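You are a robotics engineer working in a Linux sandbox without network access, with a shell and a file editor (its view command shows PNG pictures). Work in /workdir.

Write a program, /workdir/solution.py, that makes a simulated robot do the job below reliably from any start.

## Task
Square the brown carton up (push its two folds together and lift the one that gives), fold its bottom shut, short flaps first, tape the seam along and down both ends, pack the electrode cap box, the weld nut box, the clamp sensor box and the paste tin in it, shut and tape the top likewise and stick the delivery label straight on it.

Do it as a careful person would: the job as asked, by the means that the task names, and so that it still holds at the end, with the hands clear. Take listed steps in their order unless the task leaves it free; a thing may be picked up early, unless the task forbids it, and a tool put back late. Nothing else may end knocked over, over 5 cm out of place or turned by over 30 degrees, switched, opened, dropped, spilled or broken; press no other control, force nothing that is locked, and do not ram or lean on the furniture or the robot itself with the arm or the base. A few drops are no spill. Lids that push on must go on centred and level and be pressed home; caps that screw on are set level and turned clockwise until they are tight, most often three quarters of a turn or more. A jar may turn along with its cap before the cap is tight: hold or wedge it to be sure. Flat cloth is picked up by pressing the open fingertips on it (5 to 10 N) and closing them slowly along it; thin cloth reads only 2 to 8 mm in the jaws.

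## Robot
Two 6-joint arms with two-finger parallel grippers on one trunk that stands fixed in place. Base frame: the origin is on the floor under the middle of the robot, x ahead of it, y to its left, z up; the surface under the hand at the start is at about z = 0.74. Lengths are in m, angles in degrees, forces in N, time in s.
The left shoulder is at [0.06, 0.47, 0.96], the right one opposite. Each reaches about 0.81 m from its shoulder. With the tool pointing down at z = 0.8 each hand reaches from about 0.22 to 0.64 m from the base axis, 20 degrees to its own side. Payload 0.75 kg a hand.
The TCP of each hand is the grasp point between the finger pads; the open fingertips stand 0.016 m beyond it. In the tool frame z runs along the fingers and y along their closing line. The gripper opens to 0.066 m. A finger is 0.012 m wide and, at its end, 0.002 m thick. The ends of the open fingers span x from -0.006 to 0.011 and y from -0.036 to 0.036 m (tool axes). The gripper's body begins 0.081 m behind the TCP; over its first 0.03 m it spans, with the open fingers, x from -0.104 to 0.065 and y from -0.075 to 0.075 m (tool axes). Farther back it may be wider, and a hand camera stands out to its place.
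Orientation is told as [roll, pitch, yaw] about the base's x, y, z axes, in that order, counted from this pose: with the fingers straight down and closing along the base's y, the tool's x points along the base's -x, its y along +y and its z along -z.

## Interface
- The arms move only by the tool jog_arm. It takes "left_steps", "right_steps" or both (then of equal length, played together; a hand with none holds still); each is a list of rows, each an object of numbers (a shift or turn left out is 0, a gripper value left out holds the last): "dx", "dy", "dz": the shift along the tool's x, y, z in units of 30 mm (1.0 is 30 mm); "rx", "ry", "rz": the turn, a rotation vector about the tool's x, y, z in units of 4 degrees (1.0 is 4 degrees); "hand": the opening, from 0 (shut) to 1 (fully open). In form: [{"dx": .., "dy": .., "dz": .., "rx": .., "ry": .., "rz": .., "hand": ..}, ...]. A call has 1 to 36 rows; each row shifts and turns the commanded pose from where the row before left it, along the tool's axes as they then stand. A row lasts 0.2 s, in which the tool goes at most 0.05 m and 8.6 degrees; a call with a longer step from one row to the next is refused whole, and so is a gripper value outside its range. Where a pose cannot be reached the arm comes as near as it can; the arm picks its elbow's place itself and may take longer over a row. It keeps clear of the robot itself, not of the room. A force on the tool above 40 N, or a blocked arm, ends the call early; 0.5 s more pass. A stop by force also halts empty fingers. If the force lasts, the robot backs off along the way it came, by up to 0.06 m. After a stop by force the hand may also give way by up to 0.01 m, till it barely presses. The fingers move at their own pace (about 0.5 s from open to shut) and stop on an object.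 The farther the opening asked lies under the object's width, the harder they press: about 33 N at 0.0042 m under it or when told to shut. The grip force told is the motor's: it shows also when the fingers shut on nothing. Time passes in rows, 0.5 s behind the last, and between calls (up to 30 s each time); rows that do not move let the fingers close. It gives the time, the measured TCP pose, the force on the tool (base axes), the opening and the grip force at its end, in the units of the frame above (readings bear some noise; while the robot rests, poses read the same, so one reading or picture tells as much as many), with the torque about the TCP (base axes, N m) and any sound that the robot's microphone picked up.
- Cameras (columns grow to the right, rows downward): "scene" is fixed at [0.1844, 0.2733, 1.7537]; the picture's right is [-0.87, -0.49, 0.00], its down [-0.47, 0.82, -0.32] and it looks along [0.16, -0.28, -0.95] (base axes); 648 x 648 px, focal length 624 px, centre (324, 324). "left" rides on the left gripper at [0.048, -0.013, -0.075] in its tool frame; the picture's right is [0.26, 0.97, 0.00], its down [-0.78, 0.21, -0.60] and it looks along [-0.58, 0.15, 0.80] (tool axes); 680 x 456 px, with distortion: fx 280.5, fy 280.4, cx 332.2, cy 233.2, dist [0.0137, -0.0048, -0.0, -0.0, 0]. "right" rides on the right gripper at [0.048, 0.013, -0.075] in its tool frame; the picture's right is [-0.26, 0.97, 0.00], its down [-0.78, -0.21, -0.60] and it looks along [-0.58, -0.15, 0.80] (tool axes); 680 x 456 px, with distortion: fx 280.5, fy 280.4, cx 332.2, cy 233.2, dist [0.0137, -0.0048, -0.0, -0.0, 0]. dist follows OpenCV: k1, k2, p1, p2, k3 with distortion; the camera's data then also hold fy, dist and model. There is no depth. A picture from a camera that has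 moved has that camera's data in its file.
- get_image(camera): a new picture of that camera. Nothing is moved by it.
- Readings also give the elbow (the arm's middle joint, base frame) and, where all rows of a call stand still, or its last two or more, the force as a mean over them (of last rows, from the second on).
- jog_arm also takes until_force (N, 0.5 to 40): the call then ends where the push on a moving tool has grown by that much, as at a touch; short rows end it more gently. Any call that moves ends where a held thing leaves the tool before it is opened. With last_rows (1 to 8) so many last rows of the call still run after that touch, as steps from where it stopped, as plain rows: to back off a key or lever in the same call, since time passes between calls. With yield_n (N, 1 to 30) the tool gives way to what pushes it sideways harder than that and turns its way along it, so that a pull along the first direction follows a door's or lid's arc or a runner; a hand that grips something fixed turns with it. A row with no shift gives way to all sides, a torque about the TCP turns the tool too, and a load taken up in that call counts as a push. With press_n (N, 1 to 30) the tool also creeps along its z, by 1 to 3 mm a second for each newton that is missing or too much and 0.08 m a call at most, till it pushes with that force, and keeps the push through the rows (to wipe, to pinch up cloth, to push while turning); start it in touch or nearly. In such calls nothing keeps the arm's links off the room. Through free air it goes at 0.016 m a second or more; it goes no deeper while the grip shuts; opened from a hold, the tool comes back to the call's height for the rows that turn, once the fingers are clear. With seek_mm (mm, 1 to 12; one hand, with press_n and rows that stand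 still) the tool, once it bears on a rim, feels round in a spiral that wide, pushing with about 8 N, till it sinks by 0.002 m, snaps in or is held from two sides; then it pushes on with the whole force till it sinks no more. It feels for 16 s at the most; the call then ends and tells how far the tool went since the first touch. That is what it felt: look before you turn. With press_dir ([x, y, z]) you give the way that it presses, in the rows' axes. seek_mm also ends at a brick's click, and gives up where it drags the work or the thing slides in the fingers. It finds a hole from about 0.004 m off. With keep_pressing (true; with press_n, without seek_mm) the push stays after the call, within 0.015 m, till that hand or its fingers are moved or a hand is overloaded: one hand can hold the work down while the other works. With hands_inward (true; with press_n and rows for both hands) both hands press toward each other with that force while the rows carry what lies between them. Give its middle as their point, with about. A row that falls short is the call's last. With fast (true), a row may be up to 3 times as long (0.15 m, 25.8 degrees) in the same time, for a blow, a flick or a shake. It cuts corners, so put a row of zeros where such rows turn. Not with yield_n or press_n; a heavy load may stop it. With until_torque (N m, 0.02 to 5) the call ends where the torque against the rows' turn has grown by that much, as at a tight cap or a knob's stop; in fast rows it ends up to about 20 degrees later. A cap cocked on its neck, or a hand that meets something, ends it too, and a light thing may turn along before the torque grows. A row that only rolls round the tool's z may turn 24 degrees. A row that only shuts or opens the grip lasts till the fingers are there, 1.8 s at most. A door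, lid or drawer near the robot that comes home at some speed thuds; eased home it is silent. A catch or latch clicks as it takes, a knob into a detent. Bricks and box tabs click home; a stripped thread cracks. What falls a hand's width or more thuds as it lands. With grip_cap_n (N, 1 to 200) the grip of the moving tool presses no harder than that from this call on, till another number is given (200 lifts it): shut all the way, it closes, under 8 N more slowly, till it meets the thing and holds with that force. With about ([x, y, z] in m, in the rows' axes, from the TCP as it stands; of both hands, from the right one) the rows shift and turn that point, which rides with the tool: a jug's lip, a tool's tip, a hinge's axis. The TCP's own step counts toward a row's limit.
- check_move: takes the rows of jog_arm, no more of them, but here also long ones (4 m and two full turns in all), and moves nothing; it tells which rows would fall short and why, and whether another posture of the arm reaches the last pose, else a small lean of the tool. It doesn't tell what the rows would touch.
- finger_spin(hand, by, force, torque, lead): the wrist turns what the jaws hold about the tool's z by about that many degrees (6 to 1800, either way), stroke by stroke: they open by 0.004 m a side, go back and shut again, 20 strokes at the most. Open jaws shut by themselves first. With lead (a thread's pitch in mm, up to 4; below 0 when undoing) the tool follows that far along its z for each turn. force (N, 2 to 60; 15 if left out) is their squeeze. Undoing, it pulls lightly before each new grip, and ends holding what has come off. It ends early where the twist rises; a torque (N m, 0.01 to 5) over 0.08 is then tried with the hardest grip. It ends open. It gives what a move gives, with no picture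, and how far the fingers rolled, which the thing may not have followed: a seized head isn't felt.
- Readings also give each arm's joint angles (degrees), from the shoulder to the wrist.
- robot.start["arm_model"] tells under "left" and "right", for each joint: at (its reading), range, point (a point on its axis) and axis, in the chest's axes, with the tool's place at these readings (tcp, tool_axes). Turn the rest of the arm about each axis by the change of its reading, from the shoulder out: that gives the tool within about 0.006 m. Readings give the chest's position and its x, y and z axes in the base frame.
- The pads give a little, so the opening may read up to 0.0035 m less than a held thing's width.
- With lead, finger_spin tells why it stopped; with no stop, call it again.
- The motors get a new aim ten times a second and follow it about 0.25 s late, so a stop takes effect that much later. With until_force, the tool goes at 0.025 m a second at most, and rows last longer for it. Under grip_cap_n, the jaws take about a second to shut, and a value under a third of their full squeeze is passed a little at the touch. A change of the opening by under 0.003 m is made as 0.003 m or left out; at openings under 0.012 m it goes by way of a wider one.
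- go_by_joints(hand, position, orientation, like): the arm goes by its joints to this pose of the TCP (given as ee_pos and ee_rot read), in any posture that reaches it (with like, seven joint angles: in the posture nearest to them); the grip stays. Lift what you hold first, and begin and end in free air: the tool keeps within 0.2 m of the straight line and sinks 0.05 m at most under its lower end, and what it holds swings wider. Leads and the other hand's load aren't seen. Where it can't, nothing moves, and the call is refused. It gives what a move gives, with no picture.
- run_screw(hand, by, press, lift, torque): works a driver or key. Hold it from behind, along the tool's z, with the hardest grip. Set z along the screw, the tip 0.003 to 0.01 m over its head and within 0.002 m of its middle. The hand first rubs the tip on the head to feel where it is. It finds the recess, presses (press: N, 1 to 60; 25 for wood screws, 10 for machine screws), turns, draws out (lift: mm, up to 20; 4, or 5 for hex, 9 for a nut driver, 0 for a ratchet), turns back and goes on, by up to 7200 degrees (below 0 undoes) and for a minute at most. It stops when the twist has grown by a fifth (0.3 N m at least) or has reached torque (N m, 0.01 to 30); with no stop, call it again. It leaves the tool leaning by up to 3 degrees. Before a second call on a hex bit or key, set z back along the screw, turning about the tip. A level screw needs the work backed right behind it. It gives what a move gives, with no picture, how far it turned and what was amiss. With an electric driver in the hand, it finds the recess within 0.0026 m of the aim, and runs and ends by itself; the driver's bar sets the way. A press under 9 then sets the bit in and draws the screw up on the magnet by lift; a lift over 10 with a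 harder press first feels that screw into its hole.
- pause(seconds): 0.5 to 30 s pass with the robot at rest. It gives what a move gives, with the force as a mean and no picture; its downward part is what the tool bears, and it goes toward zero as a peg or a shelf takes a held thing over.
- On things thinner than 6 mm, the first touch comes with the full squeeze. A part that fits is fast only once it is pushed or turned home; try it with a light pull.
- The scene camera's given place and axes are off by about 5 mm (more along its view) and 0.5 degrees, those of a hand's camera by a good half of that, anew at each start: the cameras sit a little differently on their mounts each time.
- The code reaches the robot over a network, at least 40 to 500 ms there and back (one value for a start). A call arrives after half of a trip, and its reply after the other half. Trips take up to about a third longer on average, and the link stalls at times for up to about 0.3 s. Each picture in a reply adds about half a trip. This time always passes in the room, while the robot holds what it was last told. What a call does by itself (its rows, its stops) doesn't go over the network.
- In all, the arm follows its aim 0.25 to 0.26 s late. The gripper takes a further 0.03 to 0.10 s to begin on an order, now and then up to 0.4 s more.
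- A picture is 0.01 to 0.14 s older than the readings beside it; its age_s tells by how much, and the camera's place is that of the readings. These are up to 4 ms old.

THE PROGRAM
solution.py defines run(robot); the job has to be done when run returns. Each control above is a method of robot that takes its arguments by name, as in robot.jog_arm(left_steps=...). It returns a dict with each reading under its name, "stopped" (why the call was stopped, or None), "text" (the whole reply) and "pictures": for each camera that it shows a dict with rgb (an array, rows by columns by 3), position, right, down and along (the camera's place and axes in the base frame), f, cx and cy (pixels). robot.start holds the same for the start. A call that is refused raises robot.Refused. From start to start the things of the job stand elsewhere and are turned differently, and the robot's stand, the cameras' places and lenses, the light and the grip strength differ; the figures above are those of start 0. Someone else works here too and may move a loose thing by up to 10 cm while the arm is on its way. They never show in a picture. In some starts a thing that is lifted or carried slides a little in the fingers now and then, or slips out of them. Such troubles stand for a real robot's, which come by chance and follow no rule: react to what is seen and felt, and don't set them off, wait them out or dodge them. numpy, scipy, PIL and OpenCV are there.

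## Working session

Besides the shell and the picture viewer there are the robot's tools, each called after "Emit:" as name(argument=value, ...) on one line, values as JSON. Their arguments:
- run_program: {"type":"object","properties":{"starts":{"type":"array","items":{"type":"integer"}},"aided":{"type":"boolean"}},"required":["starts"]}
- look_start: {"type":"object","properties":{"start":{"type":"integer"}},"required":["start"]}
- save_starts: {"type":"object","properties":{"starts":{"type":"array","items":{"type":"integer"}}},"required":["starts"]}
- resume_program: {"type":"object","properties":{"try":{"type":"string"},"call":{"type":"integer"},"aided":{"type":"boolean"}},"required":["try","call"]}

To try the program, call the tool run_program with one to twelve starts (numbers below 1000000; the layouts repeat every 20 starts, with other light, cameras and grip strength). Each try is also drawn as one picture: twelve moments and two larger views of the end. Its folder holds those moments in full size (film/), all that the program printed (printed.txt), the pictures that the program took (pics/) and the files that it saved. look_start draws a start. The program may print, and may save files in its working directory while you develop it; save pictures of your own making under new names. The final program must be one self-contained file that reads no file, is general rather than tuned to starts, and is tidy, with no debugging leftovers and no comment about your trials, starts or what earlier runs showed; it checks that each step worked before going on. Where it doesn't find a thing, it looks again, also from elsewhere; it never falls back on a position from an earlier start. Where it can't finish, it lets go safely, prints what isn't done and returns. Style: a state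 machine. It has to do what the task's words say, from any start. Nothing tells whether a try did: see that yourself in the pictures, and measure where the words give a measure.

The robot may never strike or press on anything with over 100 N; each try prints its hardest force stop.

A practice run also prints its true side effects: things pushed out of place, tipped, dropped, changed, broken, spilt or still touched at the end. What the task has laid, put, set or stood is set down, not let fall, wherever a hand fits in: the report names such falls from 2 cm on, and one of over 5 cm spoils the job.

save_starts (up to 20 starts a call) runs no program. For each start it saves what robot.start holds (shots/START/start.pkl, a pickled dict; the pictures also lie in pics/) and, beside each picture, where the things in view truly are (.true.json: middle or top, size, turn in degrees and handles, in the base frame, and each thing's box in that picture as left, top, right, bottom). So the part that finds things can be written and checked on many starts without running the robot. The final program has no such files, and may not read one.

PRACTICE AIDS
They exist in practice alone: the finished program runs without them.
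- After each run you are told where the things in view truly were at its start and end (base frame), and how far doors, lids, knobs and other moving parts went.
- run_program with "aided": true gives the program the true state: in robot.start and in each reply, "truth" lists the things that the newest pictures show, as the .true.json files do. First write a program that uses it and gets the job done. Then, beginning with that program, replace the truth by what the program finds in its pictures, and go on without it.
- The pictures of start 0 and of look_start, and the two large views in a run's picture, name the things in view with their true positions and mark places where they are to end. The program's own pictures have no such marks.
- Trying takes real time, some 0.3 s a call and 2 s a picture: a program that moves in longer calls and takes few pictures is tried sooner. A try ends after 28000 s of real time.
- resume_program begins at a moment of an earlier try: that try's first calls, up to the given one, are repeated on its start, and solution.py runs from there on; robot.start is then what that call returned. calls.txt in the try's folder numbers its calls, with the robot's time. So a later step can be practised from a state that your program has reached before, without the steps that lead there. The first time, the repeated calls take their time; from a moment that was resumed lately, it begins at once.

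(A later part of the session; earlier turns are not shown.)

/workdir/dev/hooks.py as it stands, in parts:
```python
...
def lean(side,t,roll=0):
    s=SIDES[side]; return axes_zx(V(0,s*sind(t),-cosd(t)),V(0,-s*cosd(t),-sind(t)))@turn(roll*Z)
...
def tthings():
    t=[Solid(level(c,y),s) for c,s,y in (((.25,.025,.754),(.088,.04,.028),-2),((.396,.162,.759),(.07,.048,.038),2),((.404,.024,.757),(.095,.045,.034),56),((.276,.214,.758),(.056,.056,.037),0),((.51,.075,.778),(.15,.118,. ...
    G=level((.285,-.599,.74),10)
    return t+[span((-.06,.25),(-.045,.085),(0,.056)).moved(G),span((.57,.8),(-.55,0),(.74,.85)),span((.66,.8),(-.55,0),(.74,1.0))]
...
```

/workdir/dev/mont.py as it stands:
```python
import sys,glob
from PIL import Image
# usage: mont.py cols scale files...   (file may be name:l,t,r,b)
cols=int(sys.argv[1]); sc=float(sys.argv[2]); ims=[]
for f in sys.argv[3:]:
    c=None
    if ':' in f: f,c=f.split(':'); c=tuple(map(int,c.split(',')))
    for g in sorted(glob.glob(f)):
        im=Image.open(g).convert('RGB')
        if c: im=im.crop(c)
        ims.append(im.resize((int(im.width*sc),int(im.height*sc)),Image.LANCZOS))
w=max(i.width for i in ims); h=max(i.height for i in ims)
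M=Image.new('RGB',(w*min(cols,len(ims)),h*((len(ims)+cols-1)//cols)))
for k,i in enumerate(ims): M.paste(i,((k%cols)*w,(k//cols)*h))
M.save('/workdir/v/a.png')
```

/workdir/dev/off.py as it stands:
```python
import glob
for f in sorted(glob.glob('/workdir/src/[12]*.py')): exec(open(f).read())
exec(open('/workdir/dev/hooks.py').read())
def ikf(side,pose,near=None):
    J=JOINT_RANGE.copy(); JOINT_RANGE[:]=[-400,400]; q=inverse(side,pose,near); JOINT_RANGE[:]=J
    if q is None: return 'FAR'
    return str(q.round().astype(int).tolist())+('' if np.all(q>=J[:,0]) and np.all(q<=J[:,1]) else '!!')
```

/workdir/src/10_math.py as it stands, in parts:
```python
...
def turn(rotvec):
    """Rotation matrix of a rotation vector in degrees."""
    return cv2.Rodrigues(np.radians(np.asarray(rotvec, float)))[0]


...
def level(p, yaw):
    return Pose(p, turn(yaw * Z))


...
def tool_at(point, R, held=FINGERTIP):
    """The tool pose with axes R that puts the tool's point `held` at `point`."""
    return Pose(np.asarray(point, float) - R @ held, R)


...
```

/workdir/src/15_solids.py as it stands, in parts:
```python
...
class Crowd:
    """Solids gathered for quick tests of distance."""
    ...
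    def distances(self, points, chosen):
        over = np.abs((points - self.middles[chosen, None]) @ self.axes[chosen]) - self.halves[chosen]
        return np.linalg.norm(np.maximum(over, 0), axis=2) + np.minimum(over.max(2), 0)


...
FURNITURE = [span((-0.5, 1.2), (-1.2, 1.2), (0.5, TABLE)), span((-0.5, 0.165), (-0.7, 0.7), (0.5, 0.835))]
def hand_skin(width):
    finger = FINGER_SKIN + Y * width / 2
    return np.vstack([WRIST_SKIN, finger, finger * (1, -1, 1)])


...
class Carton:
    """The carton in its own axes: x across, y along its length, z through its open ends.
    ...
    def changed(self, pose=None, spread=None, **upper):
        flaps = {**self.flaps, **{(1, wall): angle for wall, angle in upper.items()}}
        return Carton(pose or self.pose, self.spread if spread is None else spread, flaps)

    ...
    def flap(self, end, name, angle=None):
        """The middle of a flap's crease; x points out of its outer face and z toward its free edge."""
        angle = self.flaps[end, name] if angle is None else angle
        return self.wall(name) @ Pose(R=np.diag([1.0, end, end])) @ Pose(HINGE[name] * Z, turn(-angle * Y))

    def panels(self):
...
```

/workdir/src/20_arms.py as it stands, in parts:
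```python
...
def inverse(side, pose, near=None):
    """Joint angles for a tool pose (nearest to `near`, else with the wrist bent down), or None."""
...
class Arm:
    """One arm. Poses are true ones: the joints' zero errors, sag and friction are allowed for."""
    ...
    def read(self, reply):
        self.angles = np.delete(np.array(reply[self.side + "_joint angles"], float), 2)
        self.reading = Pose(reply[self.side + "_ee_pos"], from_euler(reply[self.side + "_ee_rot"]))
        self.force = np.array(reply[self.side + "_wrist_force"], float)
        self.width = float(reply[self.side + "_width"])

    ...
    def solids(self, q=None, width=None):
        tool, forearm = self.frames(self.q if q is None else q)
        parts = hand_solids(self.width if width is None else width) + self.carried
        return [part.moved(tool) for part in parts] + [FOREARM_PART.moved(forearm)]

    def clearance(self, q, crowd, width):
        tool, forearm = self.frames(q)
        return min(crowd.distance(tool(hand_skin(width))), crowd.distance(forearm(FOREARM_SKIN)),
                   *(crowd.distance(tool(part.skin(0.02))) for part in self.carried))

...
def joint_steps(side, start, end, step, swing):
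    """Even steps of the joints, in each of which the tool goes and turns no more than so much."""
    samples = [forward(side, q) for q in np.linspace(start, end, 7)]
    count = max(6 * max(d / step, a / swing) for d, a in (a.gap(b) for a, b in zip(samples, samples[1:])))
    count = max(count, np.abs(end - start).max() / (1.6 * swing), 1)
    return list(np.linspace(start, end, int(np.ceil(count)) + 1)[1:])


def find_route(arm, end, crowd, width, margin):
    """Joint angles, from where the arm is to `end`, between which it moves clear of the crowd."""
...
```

Emit:
resume_program(try="038_start7", call=77, aided=true)

```text
start 7: the program crashed; ended at 164 s after 22 calls; force stops 1, the hardest at 44 N; side effects: spares gun is still touched; picture: runs/039_start7/film.png
truly, at the start (base frame, m): brown carton middle [0.335, -0.165, 0.742], turned -90.0 degrees; electrode cap box middle [0.25, 0.025, 0.754], turned -2.0 degrees; brown carton inside top [0.29, -0.165, 0.828], turned -90.0 degrees; weld nut box middle [0.396, 0.162, 0.759], turned -178.0 degrees; clamp sensor box middle [0.402, 0.024, 0.757], turned 55.0 degrees; paste tin middle [0.276, 0.214, 0.758], turned 58.0 degrees; delivery label middle [0.5, 0.075, 0.815], turned -90.0 degrees; brown carton back top flap middle [0.429, -0.335, 0.752], turned to 0.0 degrees (shut 90.0, open 0.0); brown carton back wall middle [0.335, -0.335, 0.752], turned to 178.0 degrees (shut 90.0, open 0.0); leaflet middle [0.669, -0.27, 0.873], turned -90.0 degrees; brown carton front top flap middle [0.429, -0.165, 0.742], turned to 0.0 degrees (shut 90.0, open 0.0); brown carton left top flap middle [0.425, -0.13, 0.749], turned to 0.0 degrees (shut 90.0, open 0.0); brown carton left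 wall middle [0.335, -0.13, 0.749], turned to 2.0 degrees (shut 90.0, open 0.0); brown carton back bottom flap middle [0.241, -0.335, 0.752], turned to 0.0 degrees (shut 90.0, open 0.0); red tape gun middle [0.374, -0.566, 0.769], turned 10.0 degrees; brown carton front bottom flap middle [0.241, -0.165, 0.742], turned to 0.0 degrees (shut 90.0, open 0.0)
truly, at the end (base frame, m): brown carton middle [0.176, -0.244, 0.876], turned -90.0 degrees; electrode cap box middle [0.25, 0.025, 0.754], turned -2.0 degrees; brown carton inside top [0.263, -0.244, 0.921], turned -90.0 degrees; weld nut box middle [0.396, 0.162, 0.759], turned -178.0 degrees; paste tin middle [0.276, 0.214, 0.758], turned 58.0 degrees; delivery label middle [0.5, 0.075, 0.815], turned -90.0 degrees; brown carton left wall middle [0.263, -0.122, 0.876], turned to 89.9 degrees (shut 90.0, open 0.0); red tape gun middle [0.372, -0.565, 0.873], turned 11.0 degrees; brown carton left bottom flap middle [0.263, -0.165, 0.927], turned to 84.8 degrees (shut 90.0, open 0.0); brown carton left top flap middle [0.263, -0.122, 0.787], turned to 0.0 degrees (shut 90.0, open 0.0); brown carton back wall middle [0.35, -0.244, 0.876], turned to 90.1 degrees (shut 90.0, open 0.0); brown carton back bottom flap middle [0.342, -0.244, 0.969], turned to 11.3 degrees (shut 90.0, open 0.0); brown carton front bottom flap middle [0.196, -0.244, 0.965], turned to 27.8 degrees (shut 90.0, open 0.0); brown carton back top flap middle [0.351, -0.244, 0.783], turned to -0.6 degrees (shut 90.0, open 0.0); brown carton right bottom flap middle [0.263, -0.323, 0.927], turned to 84.6 degrees (shut 90.0, open 0.0); brown carton right wall middle [0.263, -0.366, 0.876], turned to 89.9 degrees (shut 90.0, open 0.0)
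truly, parts that move: brown carton back top flap turns from 90 (shut) to 0 (open) degrees: 0 at the start, -4.8 to 0.5 on the way, -0.6 at the end; brown carton back wall turns from 90 (shut) to 0 (open) degrees: 178 at the start, 90.1 to 178 on the way, 90.1 at the end; brown carton front top flap turns from 90 (shut) to 0 (open) degrees: 0 at the start, -0.1 to 10.3 on the way, 3.3 at the end; brown carton left top flap turns from 90 (shut) to 0 (open) degrees: 0 at the start, 0 to 0 on the way, 0 at the end; brown carton left wall turns from 90 (shut) to 0 (open) degrees: 2 at the start, 2 to 89.9 on the way, 89.9 at the end; brown carton back bottom flap turns from 90 (shut) to 0 (open) degrees: 0 at the start, -1 to 26.9 on the way, 11.3 at the end; brown carton front bottom flap turns from 90 (shut) to 0 (open) degrees: 0 at the start, -0.4 to 75.6 on the way, 27.8 at the end; brown carton right wall turns from 90 (shut) to 0 (open) degrees: 87.5 at the start, 87.4 to 89.9 on the way, 89.9 at the end
305]
70 t132 L e[5,4,-6] r[1,0,1] F[-6,14,-1] R e[0,1,0] r[0,0,0] F[-1,3,-4] box[306,-229,876] -78.0 90 Fb:36 Lb:89 Lw:88 Rb:83
90 t134 L e[0,5,-5] r[1,1,0] F[-7,14,16] R e[-1,0,1] r[0,0,0] F[-2,1,-4] box[308,-231,876] -78.0 90 Fb:36 Lb:89 Lw:88 Rb:83
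pre t139 L e[0,5,-4] r[1,1,0] F[-6,11,15] R e[-1,-1,0] r[0,0,0] F[15,3,-1] box[308,-231,876] -78.0 90 Fb:36 Lb:89 Lw:88 Rb:83
20 t141 L e[-1,5,-5] r[1,1,0] F[-6,11,16] R e[-3,0,0] r[0,1,1] F[15,2,1] box[306,-232,876] -78.0 90 Kb:7 Fb:34 Lb:88 Lw:88 Rb:83
40 t142 L e[-9,1,-5] r[1,1,-1] F[-5,8,15] R e[0,-3,1] r[0,-1,0] F[16,3,4] box[294,-238,876] -81.0 90 Kb:12 Kt:-4 Fb:31 Ft:7 Lb:87 Lw:89 Rb:84
65 t144 L e[-12,0,-8] r[1,1,-1] F[-5,6,14] R e[6,-4,9] r[0,-1,-1] F[15,1,15] box[282,-240,876] -84.0 90 Kb:17 Kt:-5 Fb:30 Ft:8 Lb:86 Lw:89 Rb:84
  NOTE stopped in row 5 (right hand): the force on the tool passed its limit at 44 N (the readings are from after the stop); the commanded pose is now the measured one
90 t146 L e[0,0,0] r[0,0,0] F[4,-6,2] R e[0,0,0] r[0,0,0] F[-4,-2,1] box[288,-242,876] -85.0 90 Kb:27 Fb:28 Ft:3 Lb:85 Lw:90 Rb:85
open t149 L e[-3,4,-5] r[1,0,0] F[-8,14,-1] R e[1,0,1] r[0,0,0] F[-3,-1,1] box[288,-242,876] -85.0 90 Kb:26 Fb:28 Lb:85 Lw:90 Rb:85
press t150 L e[-5,7,-23] r[3,1,-1] F[0,0,3] R e[1,0,1] r[0,0,0] F[-2,-2,2] box[288,-242,876] -85.0 90 Kb:26 Fb:28 Lb:85 Lw:90 Rb:85
handed t151 L e[-5,8,-23] r[3,1,-1] F[0,0,3] R e[1,1,4] r[1,-1,0] F[1,0,-7] box[263,-241,877] -90.0 90 Kb:12 Fb:28 Lb:85 Lw:90 Rb:85
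0.0218
lifted t164 L e[-7,8,-27] r[4,2,-1] F[-2,2,2] R e[3,3,0] r[0,0,1] F[0,1,-13] box[263,-244,876] -90.0 90 Kb:11 Fb:28 Lb:85 Lw:90 Rb:85
Traceback (most recent call last):
  File "solution.py", line 614, in run
    d.travel('right',gunat(B(0,-0.155,0.01),B.R[:,1],0)@GRIP,tcarton(d).solids()+tthings()[:5]+tthings()[6:]); d.st('there'); d.pics('c','slr'); print(d.T.get('red tape gun'))
                                                             ~~~~~~~^^^
  File "solution.py", line 574, in tcarton
    B=frame(d); T=d.T; fl={}
  File "solution.py", line 571, in frame
    l,r=np.array(d.T['left wall']['centre']),np.array(d.T['right wall']['centre']); return level((l+r)/2,heading(l-r)-90)
                                                      ~~~^^^^^^^^^^^^^^
KeyError: 'right wall'
```

```bash
cd /workdir; head -3 runs/039_start7/printed.txt; python3 - <<'E'
exec(open('/workdir/dev/off.py').read())
B=level((0.318,-0.196,0.876),2); C=Carton(B).changed(left=88,right=84,front=39)
def fl(n,a,r=0.065,off=0.004):
    if n=='left': return tool_at(C.flap(1,'front',a)(off,-0.075,r),B.R@turn(np.interp(a,[40,90],[25,0])*Z)@lean(n,np.interp(a,[40,90],[50,42])))
sk=hand_skin(0)
for a,off in((35,0.02),(39,.004),(55,.004),(70,.004),(90,.004)):
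    P=C.changed(front=max(a,39)).panels(); cr=Crowd(list(P.values())); D=cr.distances(fl('left',a,off=off)(sk),slice(None)); i,j=np.unravel_index(D.argmin(),D.shape); print(a,D.min(),list(P)[i],sk[j],ikf('left',fl('left',a,off=off)))
import pickle
h=pickle.load(open('runs/039_start7/state.pkl','rb')); 
for x in h[-22:-17]: print(x[0],x[1]['left']['q'])
h=pickle.load(open('runs/038_start7/state.pkl','rb')); q0=h[-1][1]['left']['q']; print(q0)
a=Arm('left'); a.width=0.066; a.q=q0; cr=Crowd(C.solids()+tthings()+FURNITURE)
R=find_route(a,inverse('left',fl('left',35,off=0.02)),cr,0.066,0.025); print(np.array(R))
for x,y in zip(R,R[1:]): print([round(a.clearance(q,cr,0.066)*1000) for q in joint_steps('left',x,y,0.015,5)])
E
```

```text
[ 0.318  -0.1965  0.876 ]
[ 0.2929 -0.1192  0.9305]
70 t132 L e[5,4,-6] r[1,0,1] F[-6,14,-1] R e[0,1,0] r[0,0,0] F[-1,3,-4] box[306,-229,876] -78.0 90 Fb:36 Lb:89 Lw:88 Rb:83
35 0.017933696750700348 (1, 'front') [0.009 0.003 0.016] [76, 23, 83, -22, 26, 28]
39 -0.0014482449521356884 (1, 'front') [0.009 0.003 0.016] [74, 24, 83, -20, 24, 25]
55 -0.001602554676627704 (1, 'front') [0.009 0.    0.016] [69, 26, 81, 2, 25, -2]
70 -0.0013861082816853045 (1, 'front') [ 0.009 -0.003  0.016] [66, 29, 78, 17, 29, -24]
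90 -0.0019299336295532344 (1, 'left') [0.009 0.003 0.016] [63, 33, 73, 28, 37, -42]
113.9 [60.1847 28.8863 90.4566 86.4393 24.0828 -9.8165]
115.4 [ 60.0489  28.9601  91.2983  88.4265  24.1595 -12.0677]
117.4 [ 59.9118  29.049   92.1221  90.3885  24.2679 -14.2957]
118.8 [ 59.8152  29.12    92.6881  91.7445  24.3622 -15.839 ]
122.2 [60.3326 28.8225 89.5095 84.2302 24.0358 -7.3191]
[ 54.1548  11.9402 106.8911  83.4197  29.3761  -9.7201]
[[ 54.1548  11.9402 106.8911  83.4197  29.3761  -9.7201]
 [ 75.6351  22.9001  83.1512 -22.1784  26.3524  28.2662]]
[33, 25, 20, 19, 19, 20, 21, 22, 23, 24, 25, 22, 14, 7, 1, -2, -1]
```

```bash
cd /workdir; sed -n 76,86p runs/039_start7/calls.txt; ls runs/039_start7/film; python3 dev/mont.py 3 1.2 'runs/039_start7/film/0[0-2]*:100,170,500,570'
```

```text
76 123.4 s jog_arm
77 126.3 s jog_arm
78 126.6 s get_image
79 130.0 s jog_arm
80 132.0 s jog_arm
81 133.7 s jog_arm
82 137.8 s jog_arm
83 139.0 s jog_arm
84 140.6 s jog_arm
85 142.2 s jog_arm
86 144.0 s jog_arm
00_85s.png
01_91s.png
02_97s.png
03_109s.png
04_115s.png
05_122s.png
06_127s.png
07_134s.png
08_142s.png
09_151s.png
10_160s.png
11_164s.png
```

View /workdir/v/a.png

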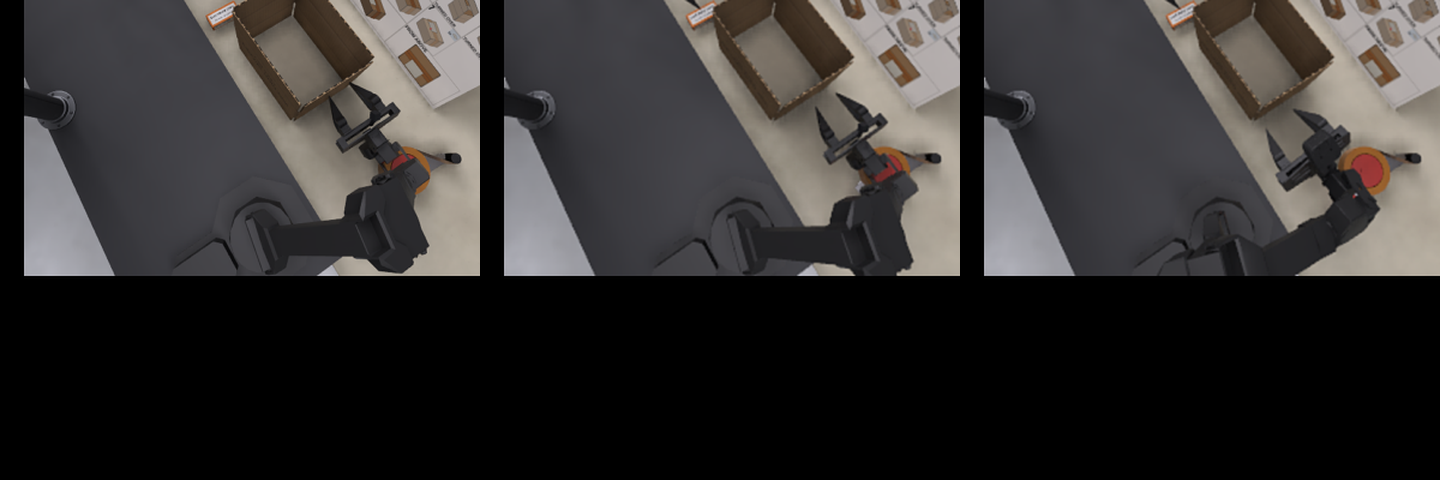

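```bash
cd /workdir; ls; ls src dev runs; wc -l src/* dev/*.py; cat dev/mk2.sh
```

```text
__pycache__
dev
pics
runs
shots
solution.py
src
start0
v
dev:
core.py
e1.py
e10.py
e11.py
e12.py
e13.py
e14.py
e15.py
e16.py
e2.py
e2b.py
e3.py
e4.py
e5.py
e6.py
e7.py
e8.py
e9.py
fit.py
fit2.py
fric.py
hooks.py
lay.py
lib.py
mk.sh
mk2.sh
mont.py
off.py
ov.py
sfm.py
stiff.py
two.sh

runs:
002_start7
003_start7
004_start7
005_start4
006_start5
006_start7
007_start7
008_start7
009_start7
010_start7
011_start7
012_start7
013_start7
014_start7
015_start7
016_start7
017_start7
018_start7
019_start7
020_start7
021_start7
022_start7
023_start7
024_start3
024_start7
025_start3
026_start7
027_start7
028_start7
029_start7
030_start7
031_start7
032_start7
033_start7
034_start7
035_start7
036_start7
037_start7
038_start7
039_start7

src:
10_math.py
15_solids.py
20_arms.py
  117 src/10_math.py
  122 src/15_solids.py
  281 src/20_arms.py
  371 dev/core.py
   22 dev/e1.py
   30 dev/e10.py
   22 dev/e11.py
   18 dev/e12.py
   17 dev/e13.py
   29 dev/e14.py
   25 dev/e15.py
   24 dev/e16.py
   25 dev/e2.py
   12 dev/e2b.py
    8 dev/e3.py
   22 dev/e4.py
   21 dev/e5.py
   14 dev/e6.py
   13 dev/e7.py
   20 dev/e8.py
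   29 dev/e9.py
   17 dev/fit.py
   30 dev/fit2.py
   21 dev/fric.py
   70 dev/hooks.py
   19 dev/lay.py
  225 dev/lib.py
   15 dev/mont.py
    7 dev/off.py
   21 dev/ov.py
   70 dev/sfm.py
   15 dev/stiff.py
 1752 total
#!/bin/bash
cd /workdir; cat src/10_math.py src/15_solids.py src/20_arms.py dev/hooks.py dev/$1 > solution.py; python3 -m py_compile solution.py
```

```bash
cd /workdir; cat src/10_math.py src/15_solids.py
```

```text
import cv2
import numpy as np
from scipy import sparse
from scipy.optimize import least_squares
from scipy.sparse.linalg import spsolve

X, Y, Z = np.eye(3)
TABLE = 0.74
SIDES = {"left": -1.0, "right": 1.0}


class Failed(Exception):
    """A step did not work."""


# ---------------------------------------------------------------- geometry

def vec(*values):
    return np.array(values, float)


def norm(v):
    return float(np.linalg.norm(v))


def unit(v):
    return np.asarray(v, float) / norm(v)


def cosd(angle):
    return np.cos(np.radians(angle))


def sind(angle):
    return np.sin(np.radians(angle))


def wrap(angle, period=360.0):
    return (angle + period / 2) % period - period / 2


def heading(v):
    return float(np.degrees(np.arctan2(v[1], v[0])))


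def turn(rotvec):
    """Rotation matrix of a rotation vector in degrees."""
    return cv2.Rodrigues(np.radians(np.asarray(rotvec, float)))[0]


def rotvec(rotation):
    return np.degrees(cv2.Rodrigues(np.ascontiguousarray(rotation))[0].ravel())


def axes_zx(z, x):
    z = unit(z)
    x = unit(x - z * (x @ z))
    return np.column_stack([x, np.cross(z, x), z])


def axes_zy(z, y):
    z = unit(z)
    y = unit(y - z * (y @ z))
    return np.column_stack([np.cross(y, z), y, z])


class Pose:
    """A place p and axes R. pose @ pose chains two, pose(point) maps points."""

    def __init__(self, p=(0, 0, 0), R=np.eye(3)):
        self.p = np.array(p, float)
        self.R = np.array(R, float)

    def __matmul__(self, other):
        return Pose(self.p + self.R @ other.p, self.R @ other.R)

    def __call__(self, *points):
        points = np.asarray(points[0] if len(points) == 1 else points, float)
        return points @ self.R.T + self.p

    def __add__(self, shift):
        return Pose(self.p + shift, self.R)

    def inverse(self):
        return Pose(-self.R.T @ self.p, self.R.T)

    def toward(self, other, part):
        return Pose(self.p + part * (other.p - self.p), self.R @ turn(part * rotvec(self.R.T @ other.R)))

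    def gap(self, other):
        """Distance and angle to another pose."""
        return norm(other.p - self.p), norm(rotvec(self.R.T @ other.R))


def level(p, yaw):
    return Pose(p, turn(yaw * Z))


DOWN = np.diag([-1.0, 1.0, -1.0])
FINGERTIP = vec(0, 0, 0.016)
FULL_OPENING = 0.066


def tool_at(point, R, held=FINGERTIP):
    """The tool pose with axes R that puts the tool's point `held` at `point`."""
    return Pose(np.asarray(point, float) - R @ held, R)


def from_euler(angles):
    roll, pitch, yaw = angles
    return turn(yaw * Z) @ turn(pitch * Y) @ turn(roll * X) @ DOWN


def to_euler(R):
    M = R @ DOWN
    return np.degrees([np.arctan2(M[2, 1], M[2, 2]), -np.arcsin(np.clip(M[2, 0], -1, 1)),
                       np.arctan2(M[1, 0], M[0, 0])])


# ---------------------------------------------------------------- solids

class Solid:
    """A block with its middle and axes at `pose`."""

    def __init__(self, pose, size):
        self.pose = pose
        self.size = np.array(size, float)

    def moved(self, pose):
        return Solid(pose @ self.pose, self.size)

    def skin(self, spacing):
        """Points spread over its faces."""
        ticks = [np.linspace(-0.5, 0.5, int(np.ceil(length / spacing)) + 1) for length in self.size]
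        grid = np.stack(np.meshgrid(*ticks), -1).reshape(-1, 3)
        return self.pose(grid[np.abs(grid).max(1) > 0.499] * self.size)


def span(xs, ys, zs):
    low, high = np.sort([xs, ys, zs]).T
    return Solid(Pose((low + high) / 2), high - low)


class Crowd:
    """Solids gathered for quick tests of distance."""

    def __init__(self, solids):
        self.middles = np.array([s.pose.p for s in solids]).reshape(-1, 3)
        self.axes = np.array([s.pose.R for s in solids]).reshape(-1, 3, 3)
        self.halves = np.array([s.size / 2 for s in solids]).reshape(-1, 1, 3)

    def distance(self, points, horizon=0.06):
        """The least distance from the points to a solid: below zero inside one, and `horizon` at the most."""
        middle = points.mean(0)
        radius = np.linalg.norm(points - middle, axis=1).max()
        near = self.distances(middle[None], slice(None))[:, 0] < radius + horizon
        return min(horizon, float(self.distances(points, near).min())) if near.any() else horizon

    def distances(self, points, chosen):
        over = np.abs((points - self.middles[chosen, None]) @ self.axes[chosen]) - self.halves[chosen]
        return np.linalg.norm(np.maximum(over, 0), axis=2) + np.minimum(over.max(2), 0)


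WRIST_PARTS = [span((-0.026, 0.026), (-0.075, 0.075), (-0.112, -0.081)),
               span((0.026, 0.066), (-0.03, 0.03), (-0.112, -0.078)),
               span((-0.107, -0.026), (-0.022, 0.022), (-0.13, -0.081)),
               span((-0.045, 0.035), (-0.036, 0.036), (-0.22, -0.112))]
WRIST_SKIN = np.vstack([part.skin(0.02) for part in WRIST_PARTS])
FINGER_SKIN = np.array([(x * (1 + 22 * back), y * (0.003 + 0.38 * back), 0.016 - back)
                        for back in np.linspace(0, 0.09, 8) for x in (-0.006, 0.009) for y in (0, 1)])
FOREARM_PART = span((-0.032, 0.032), (-0.036, 0.036), (-0.33, 0))
FOREARM_SKIN = FOREARM_PART.skin(0.04)
FURNITURE = [span((-0.5, 1.2), (-1.2, 1.2), (0.5, TABLE)), span((-0.5, 0.165), (-0.7, 0.7), (0.5, 0.835))]


def hand_skin(width):
    finger = FINGER_SKIN + Y * width / 2
    return np.vstack([WRIST_SKIN, finger, finger * (1, -1, 1)])


def hand_solids(width):
    return WRIST_PARTS + [span((-0.012, 0.016), (-width / 2 - 0.014, width / 2 + 0.014), (-0.025, 0.016)),
                          span((-0.018, 0.026), (-width / 2 - 0.034, width / 2 + 0.034), (-0.081, -0.025))]


# ---------------------------------------------------------------- the carton's shape

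LENGTH, WIDTH, HEIGHT, CARD = 0.24, 0.17, 0.101, 0.004
WALLS = ("front", "right", "back", "left")
HINGE = {"front": 0.0505, "back": 0.0505, "left": 0.047, "right": 0.047}
FLAP = {"front": 0.087, "back": 0.087, "left": 0.086, "right": 0.086}
HALF_LENGTH, HALF_WIDTH, HALF_HEIGHT = LENGTH / 2 + CARD, WIDTH / 2 + CARD, HEIGHT / 2 + CARD / 2


class Carton:
    """The carton in its own axes: x across, y along its length, z through its open ends.

    `spread` is the angle between the front and the left wall: 0 when flat, 90 when square.
    `flaps[end, wall]` is the angle of a flap, 0 when open and 90 when shut; `end` is 1 at +z, else -1.
    """

    def __init__(self, pose, spread=90.0, flaps=None):
        self.pose = pose
        self.spread = spread
        self.flaps = dict(flaps or {(end, wall): 0.0 for end in (1, -1) for wall in WALLS})

    def changed(self, pose=None, spread=None, **upper):
        flaps = {**self.flaps, **{(1, wall): angle for wall, angle in upper.items()}}
        return Carton(pose or self.pose, self.spread if spread is None else spread, flaps)

    def fold(self, name):
        """A fold between two walls, named by the wall that follows it."""
        across = WIDTH / 2 * vec(sind(self.spread), -cosd(self.spread), 0)
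        x, y = {"front": (-1, 1), "right": (-1, -1), "back": (1, -1), "left": (1, 1)}[name]
        return x * across + y * LENGTH / 2 * Y

    def wall(self, name):
        """The middle of a wall; x points out of the carton."""
        start, end = self.fold(name), self.fold(WALLS[(WALLS.index(name) + 1) % 4])
        R = axes_zy(Z, end - start)
        return self.pose @ Pose((start + end) / 2 + R[:, 0] * CARD / 2, R)

    def flap(self, end, name, angle=None):
        """The middle of a flap's crease; x points out of its outer face and z toward its free edge."""
        angle = self.flaps[end, name] if angle is None else angle
        return self.wall(name) @ Pose(R=np.diag([1.0, end, end])) @ Pose(HINGE[name] * Z, turn(-angle * Y))

    def panels(self):
        panels = {}
        for name in WALLS:
            long = name in ("front", "back")
            panels[name] = Solid(self.wall(name), (CARD, LENGTH if long else WIDTH, HEIGHT))
            for end in (1, -1):
                panels[end, name] = Solid(self.flap(end, name) @ Pose(FLAP[name] / 2 * Z),
                                          (CARD, LENGTH if long else WIDTH - 0.006, FLAP[name]))
        return panels

    def solids(self):
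        return list(self.panels().values())
```

```bash
cd /workdir; cat src/20_arms.py
```

```text
# ---------------------------------------------------------------- arms

UPPER_ARM, FOREARM, HAND = vec(0.06, 0, 0.3), 0.3, 0.2
JOINT_RANGE = np.array([[-165, 165], [-98, 67], [17, 173], [-168, 168], [-98, 112], [-168, 168]], float)
FRICTION = vec(0.11, 0.12, 0.36, 0.22, 0.22, 0.16)
FRICTION_PER_NM = vec(0, 0.08, 0, 0, 0, 0)
SAG_PER_NM = vec(0, 0.18, 0.06, 0.7, 0.3, 0.8)
GIVE_PER_NM = vec(0.85, 0.22, 0.25, 1.0, 0.8, 1.0)


def shoulder(side):
    return vec(0.06, -0.47 * SIDES[side], 0.96)


def chain(side, q):
    """Tool pose, and a point on each joint's axis with that axis."""
    s = SIDES[side]
    base = turn(s * q[0] * Z)
    upper = base @ turn(q[1] * Y)
    fore = base @ turn((q[1] + q[2]) * Y)
    elbow = shoulder(side) + upper @ UPPER_ARM
    wrist = elbow + FOREARM * fore[:, 2]
    rolled = fore @ turn(s * q[3] * Z)
    R = rolled @ turn(q[4] * Y) @ turn(s * q[5] * Z)
    points = np.array([shoulder(side), shoulder(side), elbow, wrist, wrist, wrist])
    axes = np.array([s * Z, base[:, 1], base[:, 1], s * fore[:, 2], rolled[:, 1], s * R[:, 2]])
    return Pose(wrist + HAND * R[:, 2], R), points, axes


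def forward(side, q):
    return chain(side, q)[0]


def inverse(side, pose, near=None):
    """Joint angles for a tool pose (nearest to `near`, else with the wrist bent down), or None."""
    s = SIDES[side]
    w = pose.p - HAND * pose.R[:, 2] - shoulder(side)
    a, b = norm(UPPER_ARM), FOREARM
    cosine = (w @ w - a * a - b * b) / (2 * a * b)
    if abs(cosine) > 1:
        return None
    bend, crank = np.degrees(np.arccos(cosine)), heading(UPPER_ARM[[2, 0]])
    lean = heading((w[2], np.hypot(w[0], w[1]))) - heading((a + b * cosine, b * sind(bend))) - crank
    M = (turn(heading(w) * Z) @ turn((lean + bend + crank) * Y)).T @ pose.R
    pitch = np.degrees(np.arccos(np.clip(M[2, 2], -1, 1)))
    roll, spin = heading(M[:2, 2]), heading((-M[2, 0], M[2, 1]))
    options = [vec(s * heading(w), lean, bend + crank, s * wrap(roll + flip), sign * pitch, s * wrap(spin + flip))
               for flip, sign in ((0, 1), (180, -1))]
    q = options[0] if near is None else min(options, key=lambda q: np.abs(q - near).sum())
    return q if np.all(q >= JOINT_RANGE[:, 0]) and np.all(q <= JOINT_RANGE[:, 1]) else None


def weight_torques(side, q, load=(0.0, (0, 0, 0))):
    """The torque of the arm's and its load's weight about each joint."""
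    tool, points, axes = chain(side, q)
    masses = [(2, 0.8, (points[1] + points[2]) / 2), (3, 0.9, (points[2] + points[3]) / 2),
              (6, 0.75, tool(-0.015, 0, -0.105)), (6, load[0], tool(load[1]))]
    torques = np.zeros(6)
    for joints, mass, centre in masses:
        arm = centre - points[:joints]
        torques[:joints] += 9.81 * mass * (axes[:joints, 1] * arm[:, 0] - axes[:joints, 0] * arm[:, 1])
    return torques


def push_torques(side, q, force, point):
    """The joint torques with which the tool's `point` pushes with `force`."""
    tool, points, axes = chain(side, q)
    return np.cross(axes, tool(point) - points) @ force


class Arm:
    """One arm. Poses are true ones: the joints' zero errors, sag and friction are allowed for."""

    def __init__(self, side):
        self.side = side
        self.zero = np.zeros(6)
        self.load = (0.0, (0, 0, 0))
        self.point = FINGERTIP
        self.carried = []

    def read(self, reply):
        self.angles = np.delete(np.array(reply[self.side + "_joint angles"], float), 2)
        self.reading = Pose(reply[self.side + "_ee_pos"], from_euler(reply[self.side + "_ee_rot"]))
        self.force = np.array(reply[self.side + "_wrist_force"], float)
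        self.width = float(reply[self.side + "_width"])

    @property
    def pose(self):
        return forward(self.side, self.angles + self.zero)

    @property
    def goal(self):
        return forward(self.side, self.q)

    def take_measured(self):
        """The robot has set its command to where the arm is."""
        self.sent = self.reading
        self.lead, self.trim, self.push = np.zeros(6), np.zeros(6), np.zeros(3)
        self.q = self.angles + self.zero

    def command_for(self, q):
        """Step the goal to q; gives the joint angles to ask for so that the arm gets there."""
        self.lead = np.clip(self.lead + (q - self.q) / 0.2, -1, 1)
        self.q = q
        torques = weight_torques(self.side, q, self.load)
        friction = FRICTION + FRICTION_PER_NM * np.abs(torques)
        give = GIVE_PER_NM * push_torques(self.side, q, self.push, self.point)
        return q - self.zero + self.trim - SAG_PER_NM * torques + self.lead * friction + give

    def frames(self, q):
        tool, points, axes = chain(self.side, q)
        return tool, Pose(points[3], axes_zy(points[3] - points[2], axes[4]))

    def solids(self, q=None, width=None):
        tool, forearm = self.frames(self.q if q is None else q)
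        parts = hand_solids(self.width if width is None else width) + self.carried
        return [part.moved(tool) for part in parts] + [FOREARM_PART.moved(forearm)]

    def clearance(self, q, crowd, width):
        tool, forearm = self.frames(q)
        return min(crowd.distance(tool(hand_skin(width))), crowd.distance(forearm(FOREARM_SKIN)),
                   *(crowd.distance(tool(part.skin(0.02))) for part in self.carried))

    def line(self, start, poses):
        path = [start]
        for pose in poses:
            q = inverse(self.side, pose, path[-1])
            if q is None or np.abs(q - path[-1]).max() > 60:
                raise Failed(f"the {self.side} arm cannot follow its path")
            path.append(q)
        return path[1:]


def other(side):
    return "left" if side == "right" else "right"


def joint_steps(side, start, end, step, swing):
    """Even steps of the joints, in each of which the tool goes and turns no more than so much."""
    samples = [forward(side, q) for q in np.linspace(start, end, 7)]
    count = max(6 * max(d / step, a / swing) for d, a in (a.gap(b) for a, b in zip(samples, samples[1:])))
    count = max(count, np.abs(end - start).max() / (1.6 * swing), 1)
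    return list(np.linspace(start, end, int(np.ceil(count)) + 1)[1:])


def find_route(arm, end, crowd, width, margin):
    """Joint angles, from where the arm is to `end`, between which it moves clear of the crowd."""
    side, start = arm.side, arm.q
    ends = [(forward(side, q)(FINGERTIP), arm.clearance(q, crowd, width)) for q in (start, end)]

    def free(a, b):
        steps = joint_steps(side, a, b, 0.015, 5.0)
        for q in steps[::-4] + steps:
            tip = forward(side, q)(FINGERTIP)
            needed = min(margin, *(gap - 0.003 + 0.1 * norm(tip - at) for at, gap in ends))
            if arm.clearance(q, crowd, width) < needed:
                return False
        return True

    if free(start, end):
        return [start, end]
    chance = np.random.default_rng(0)

    def aside(q):
        for _ in range(20):
            pose = forward(side, q)
            shift = chance.uniform(0, 0.12) * Z - chance.uniform(0, 0.08) * pose.R[:, 2] + chance.normal(0, 0.03, 3)
            found = inverse(side, pose + shift, q)
            if found is not None:
                return found
        return q - chance.uniform(3, 15) * np.eye(6)[1]

    def cost(route):
        return sum(norm((b - a) * (1, 1, 1, 0.4, 0.4, 0.25)) for a, b in zip(route, route[1:]))

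    for stops in (1, 2, 3):
        routes = [[start] + [aside(start + (end - start) * part) for part in parts] + [end]
                  for parts in np.sort(np.clip(chance.uniform(-0.4, 1.4, (40 * stops, stops)), 0, 1))]
        for route in sorted(routes, key=cost):
            if all(free(a, b) for a, b in zip(route, route[1:])):
                return route
    raise Failed(f"the {side} arm finds no free way")


class Arms:
    """Both arms, moved together through jog_arm."""

    def __init__(self, robot):
        self.robot = robot
        self.left, self.right = Arm("left"), Arm("right")
        self.arms = {"left": self.left, "right": self.right}
        self.note(robot.start)
        for arm in self.arms.values():
            arm.take_measured()

    def __getitem__(self, side):
        return self.arms[side]

    def note(self, reply):
        self.reply = reply
        for arm in self.arms.values():
            arm.read(reply)

    def anchor(self, side):
        """Give a free arm its goal as an absolute pose, so that later steps count from a known place."""
        arm = self[side]
        q = arm.command_for(arm.q)
        arm.sent = forward(side, q)
        self.note(self.robot.go_by_joints(hand=side, position=arm.sent.p.tolist(),
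                                          orientation=to_euler(arm.sent.R).tolist(),
                                          like=np.insert(q, 2, 0).tolist()))

    def play(self, paths, openings=None, pushes=None, **options):
        """Run joint paths of equal length. Gives the reason of a stop, or None."""
        openings = openings or {}
        count = len(next(iter(paths.values())))
        rows, goals = {side: [] for side in paths}, []
        sent = {side: self[side].sent for side in paths}
        for i in range(count):
            for side, push in (pushes or {}).items():
                self[side].push = self[side].push + (push - self[side].push) / (count - i)
            targets = {side: forward(side, self[side].command_for(path[i])) for side, path in paths.items()}
            gaps = [sent[side].gap(targets[side]) for side in paths]
            parts = int(np.ceil(max(max(d / 0.048, a / 8.3, 1e-6) for d, a in gaps)))
            for k in range(parts):
                for side in paths:
                    before = sent[side]
                    sent[side] = before.toward(targets[side], 1 / (parts - k))
                    step = before.inverse() @ sent[side]
                    row = dict(zip(("dx", "dy", "dz", "rx", "ry", "rz"),
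                                   (*(step.p / 0.03).tolist(), *(rotvec(step.R) / 4).tolist())))
                    if side in openings:
                        widths = np.atleast_1d(openings[side])
                        width = np.interp((i + 1) / count, np.linspace(0, 1, len(widths)), widths)
                        row["hand"] = float(np.clip(width / FULL_OPENING, 0, 1))
                    rows[side].append(row)
                goals.append(dict(sent))
        for first in range(0, len(goals), 36):
            steps = {side + "_steps": rows[side][first:first + 36] for side in paths}
            self.note(self.robot.jog_arm(**steps, **options))
            for side in paths:
                self[side].sent = goals[first:first + 36][-1][side]
            if self.reply["stopped"]:
                for arm in self.arms.values():
                    arm.take_measured()
                return self.reply["stopped"]
        return None

    def move(self, left=None, right=None, step=0.03, swing=7.0, rows=1, openings=None, about=FINGERTIP, **options):
        """Straight moves of the tool's point `about` through a pose or a list of poses for each hand."""
        legs = {side: poses if isinstance(poses, list) else [poses]
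                for side, poses in (("left", left), ("right", right)) if poses is not None}
        point, back = Pose(about), Pose(-np.asarray(about))
        at = {side: self[side].goal @ point for side in legs}
        poses = {side: [] for side in legs}
        for k in range(max(map(len, legs.values()))):
            to = {side: way[min(k, len(way) - 1)] @ point for side, way in legs.items()}
            gaps = [at[side].gap(to[side]) for side in legs]
            count = max(rows, *(int(np.ceil(max(d / step, a / swing) - 1e-6)) for d, a in gaps))
            for side in legs:
                poses[side] += [at[side].toward(to[side], i / count) @ back for i in range(1, count + 1)]
            at = to
        return self.play({side: self[side].line(self[side].q, poses[side]) for side in legs}, openings, **options)

    def travel(self, side, goal, things, width=None, margin=0.025):
        """A free move to a pose or to joint angles, round the things and the other arm."""
        arm = self[side]
        end = inverse(side, goal) if isinstance(goal, Pose) else goal
        if end is None:
            raise Failed(f"a pose is out of the {side} arm's reach")
        widest = max(arm.width, width or 0)
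        stops = find_route(arm, end, Crowd(things + FURNITURE + self[other(side)].solids()), widest, margin)
        path = [q for a, b in zip(stops, stops[1:]) for q in joint_steps(side, a, b, 0.04, 7.5)]
        if self.play({side: path}, None if width is None else {side: width}):
            raise Failed(f"the {side} arm met something on its way")

    def grip(self, side, width, **options):
        row = {"hand": float(np.clip(width / FULL_OPENING, 0, 1))}
        self.note(self.robot.jog_arm(**{side + "_steps": [row]}, **options))
```

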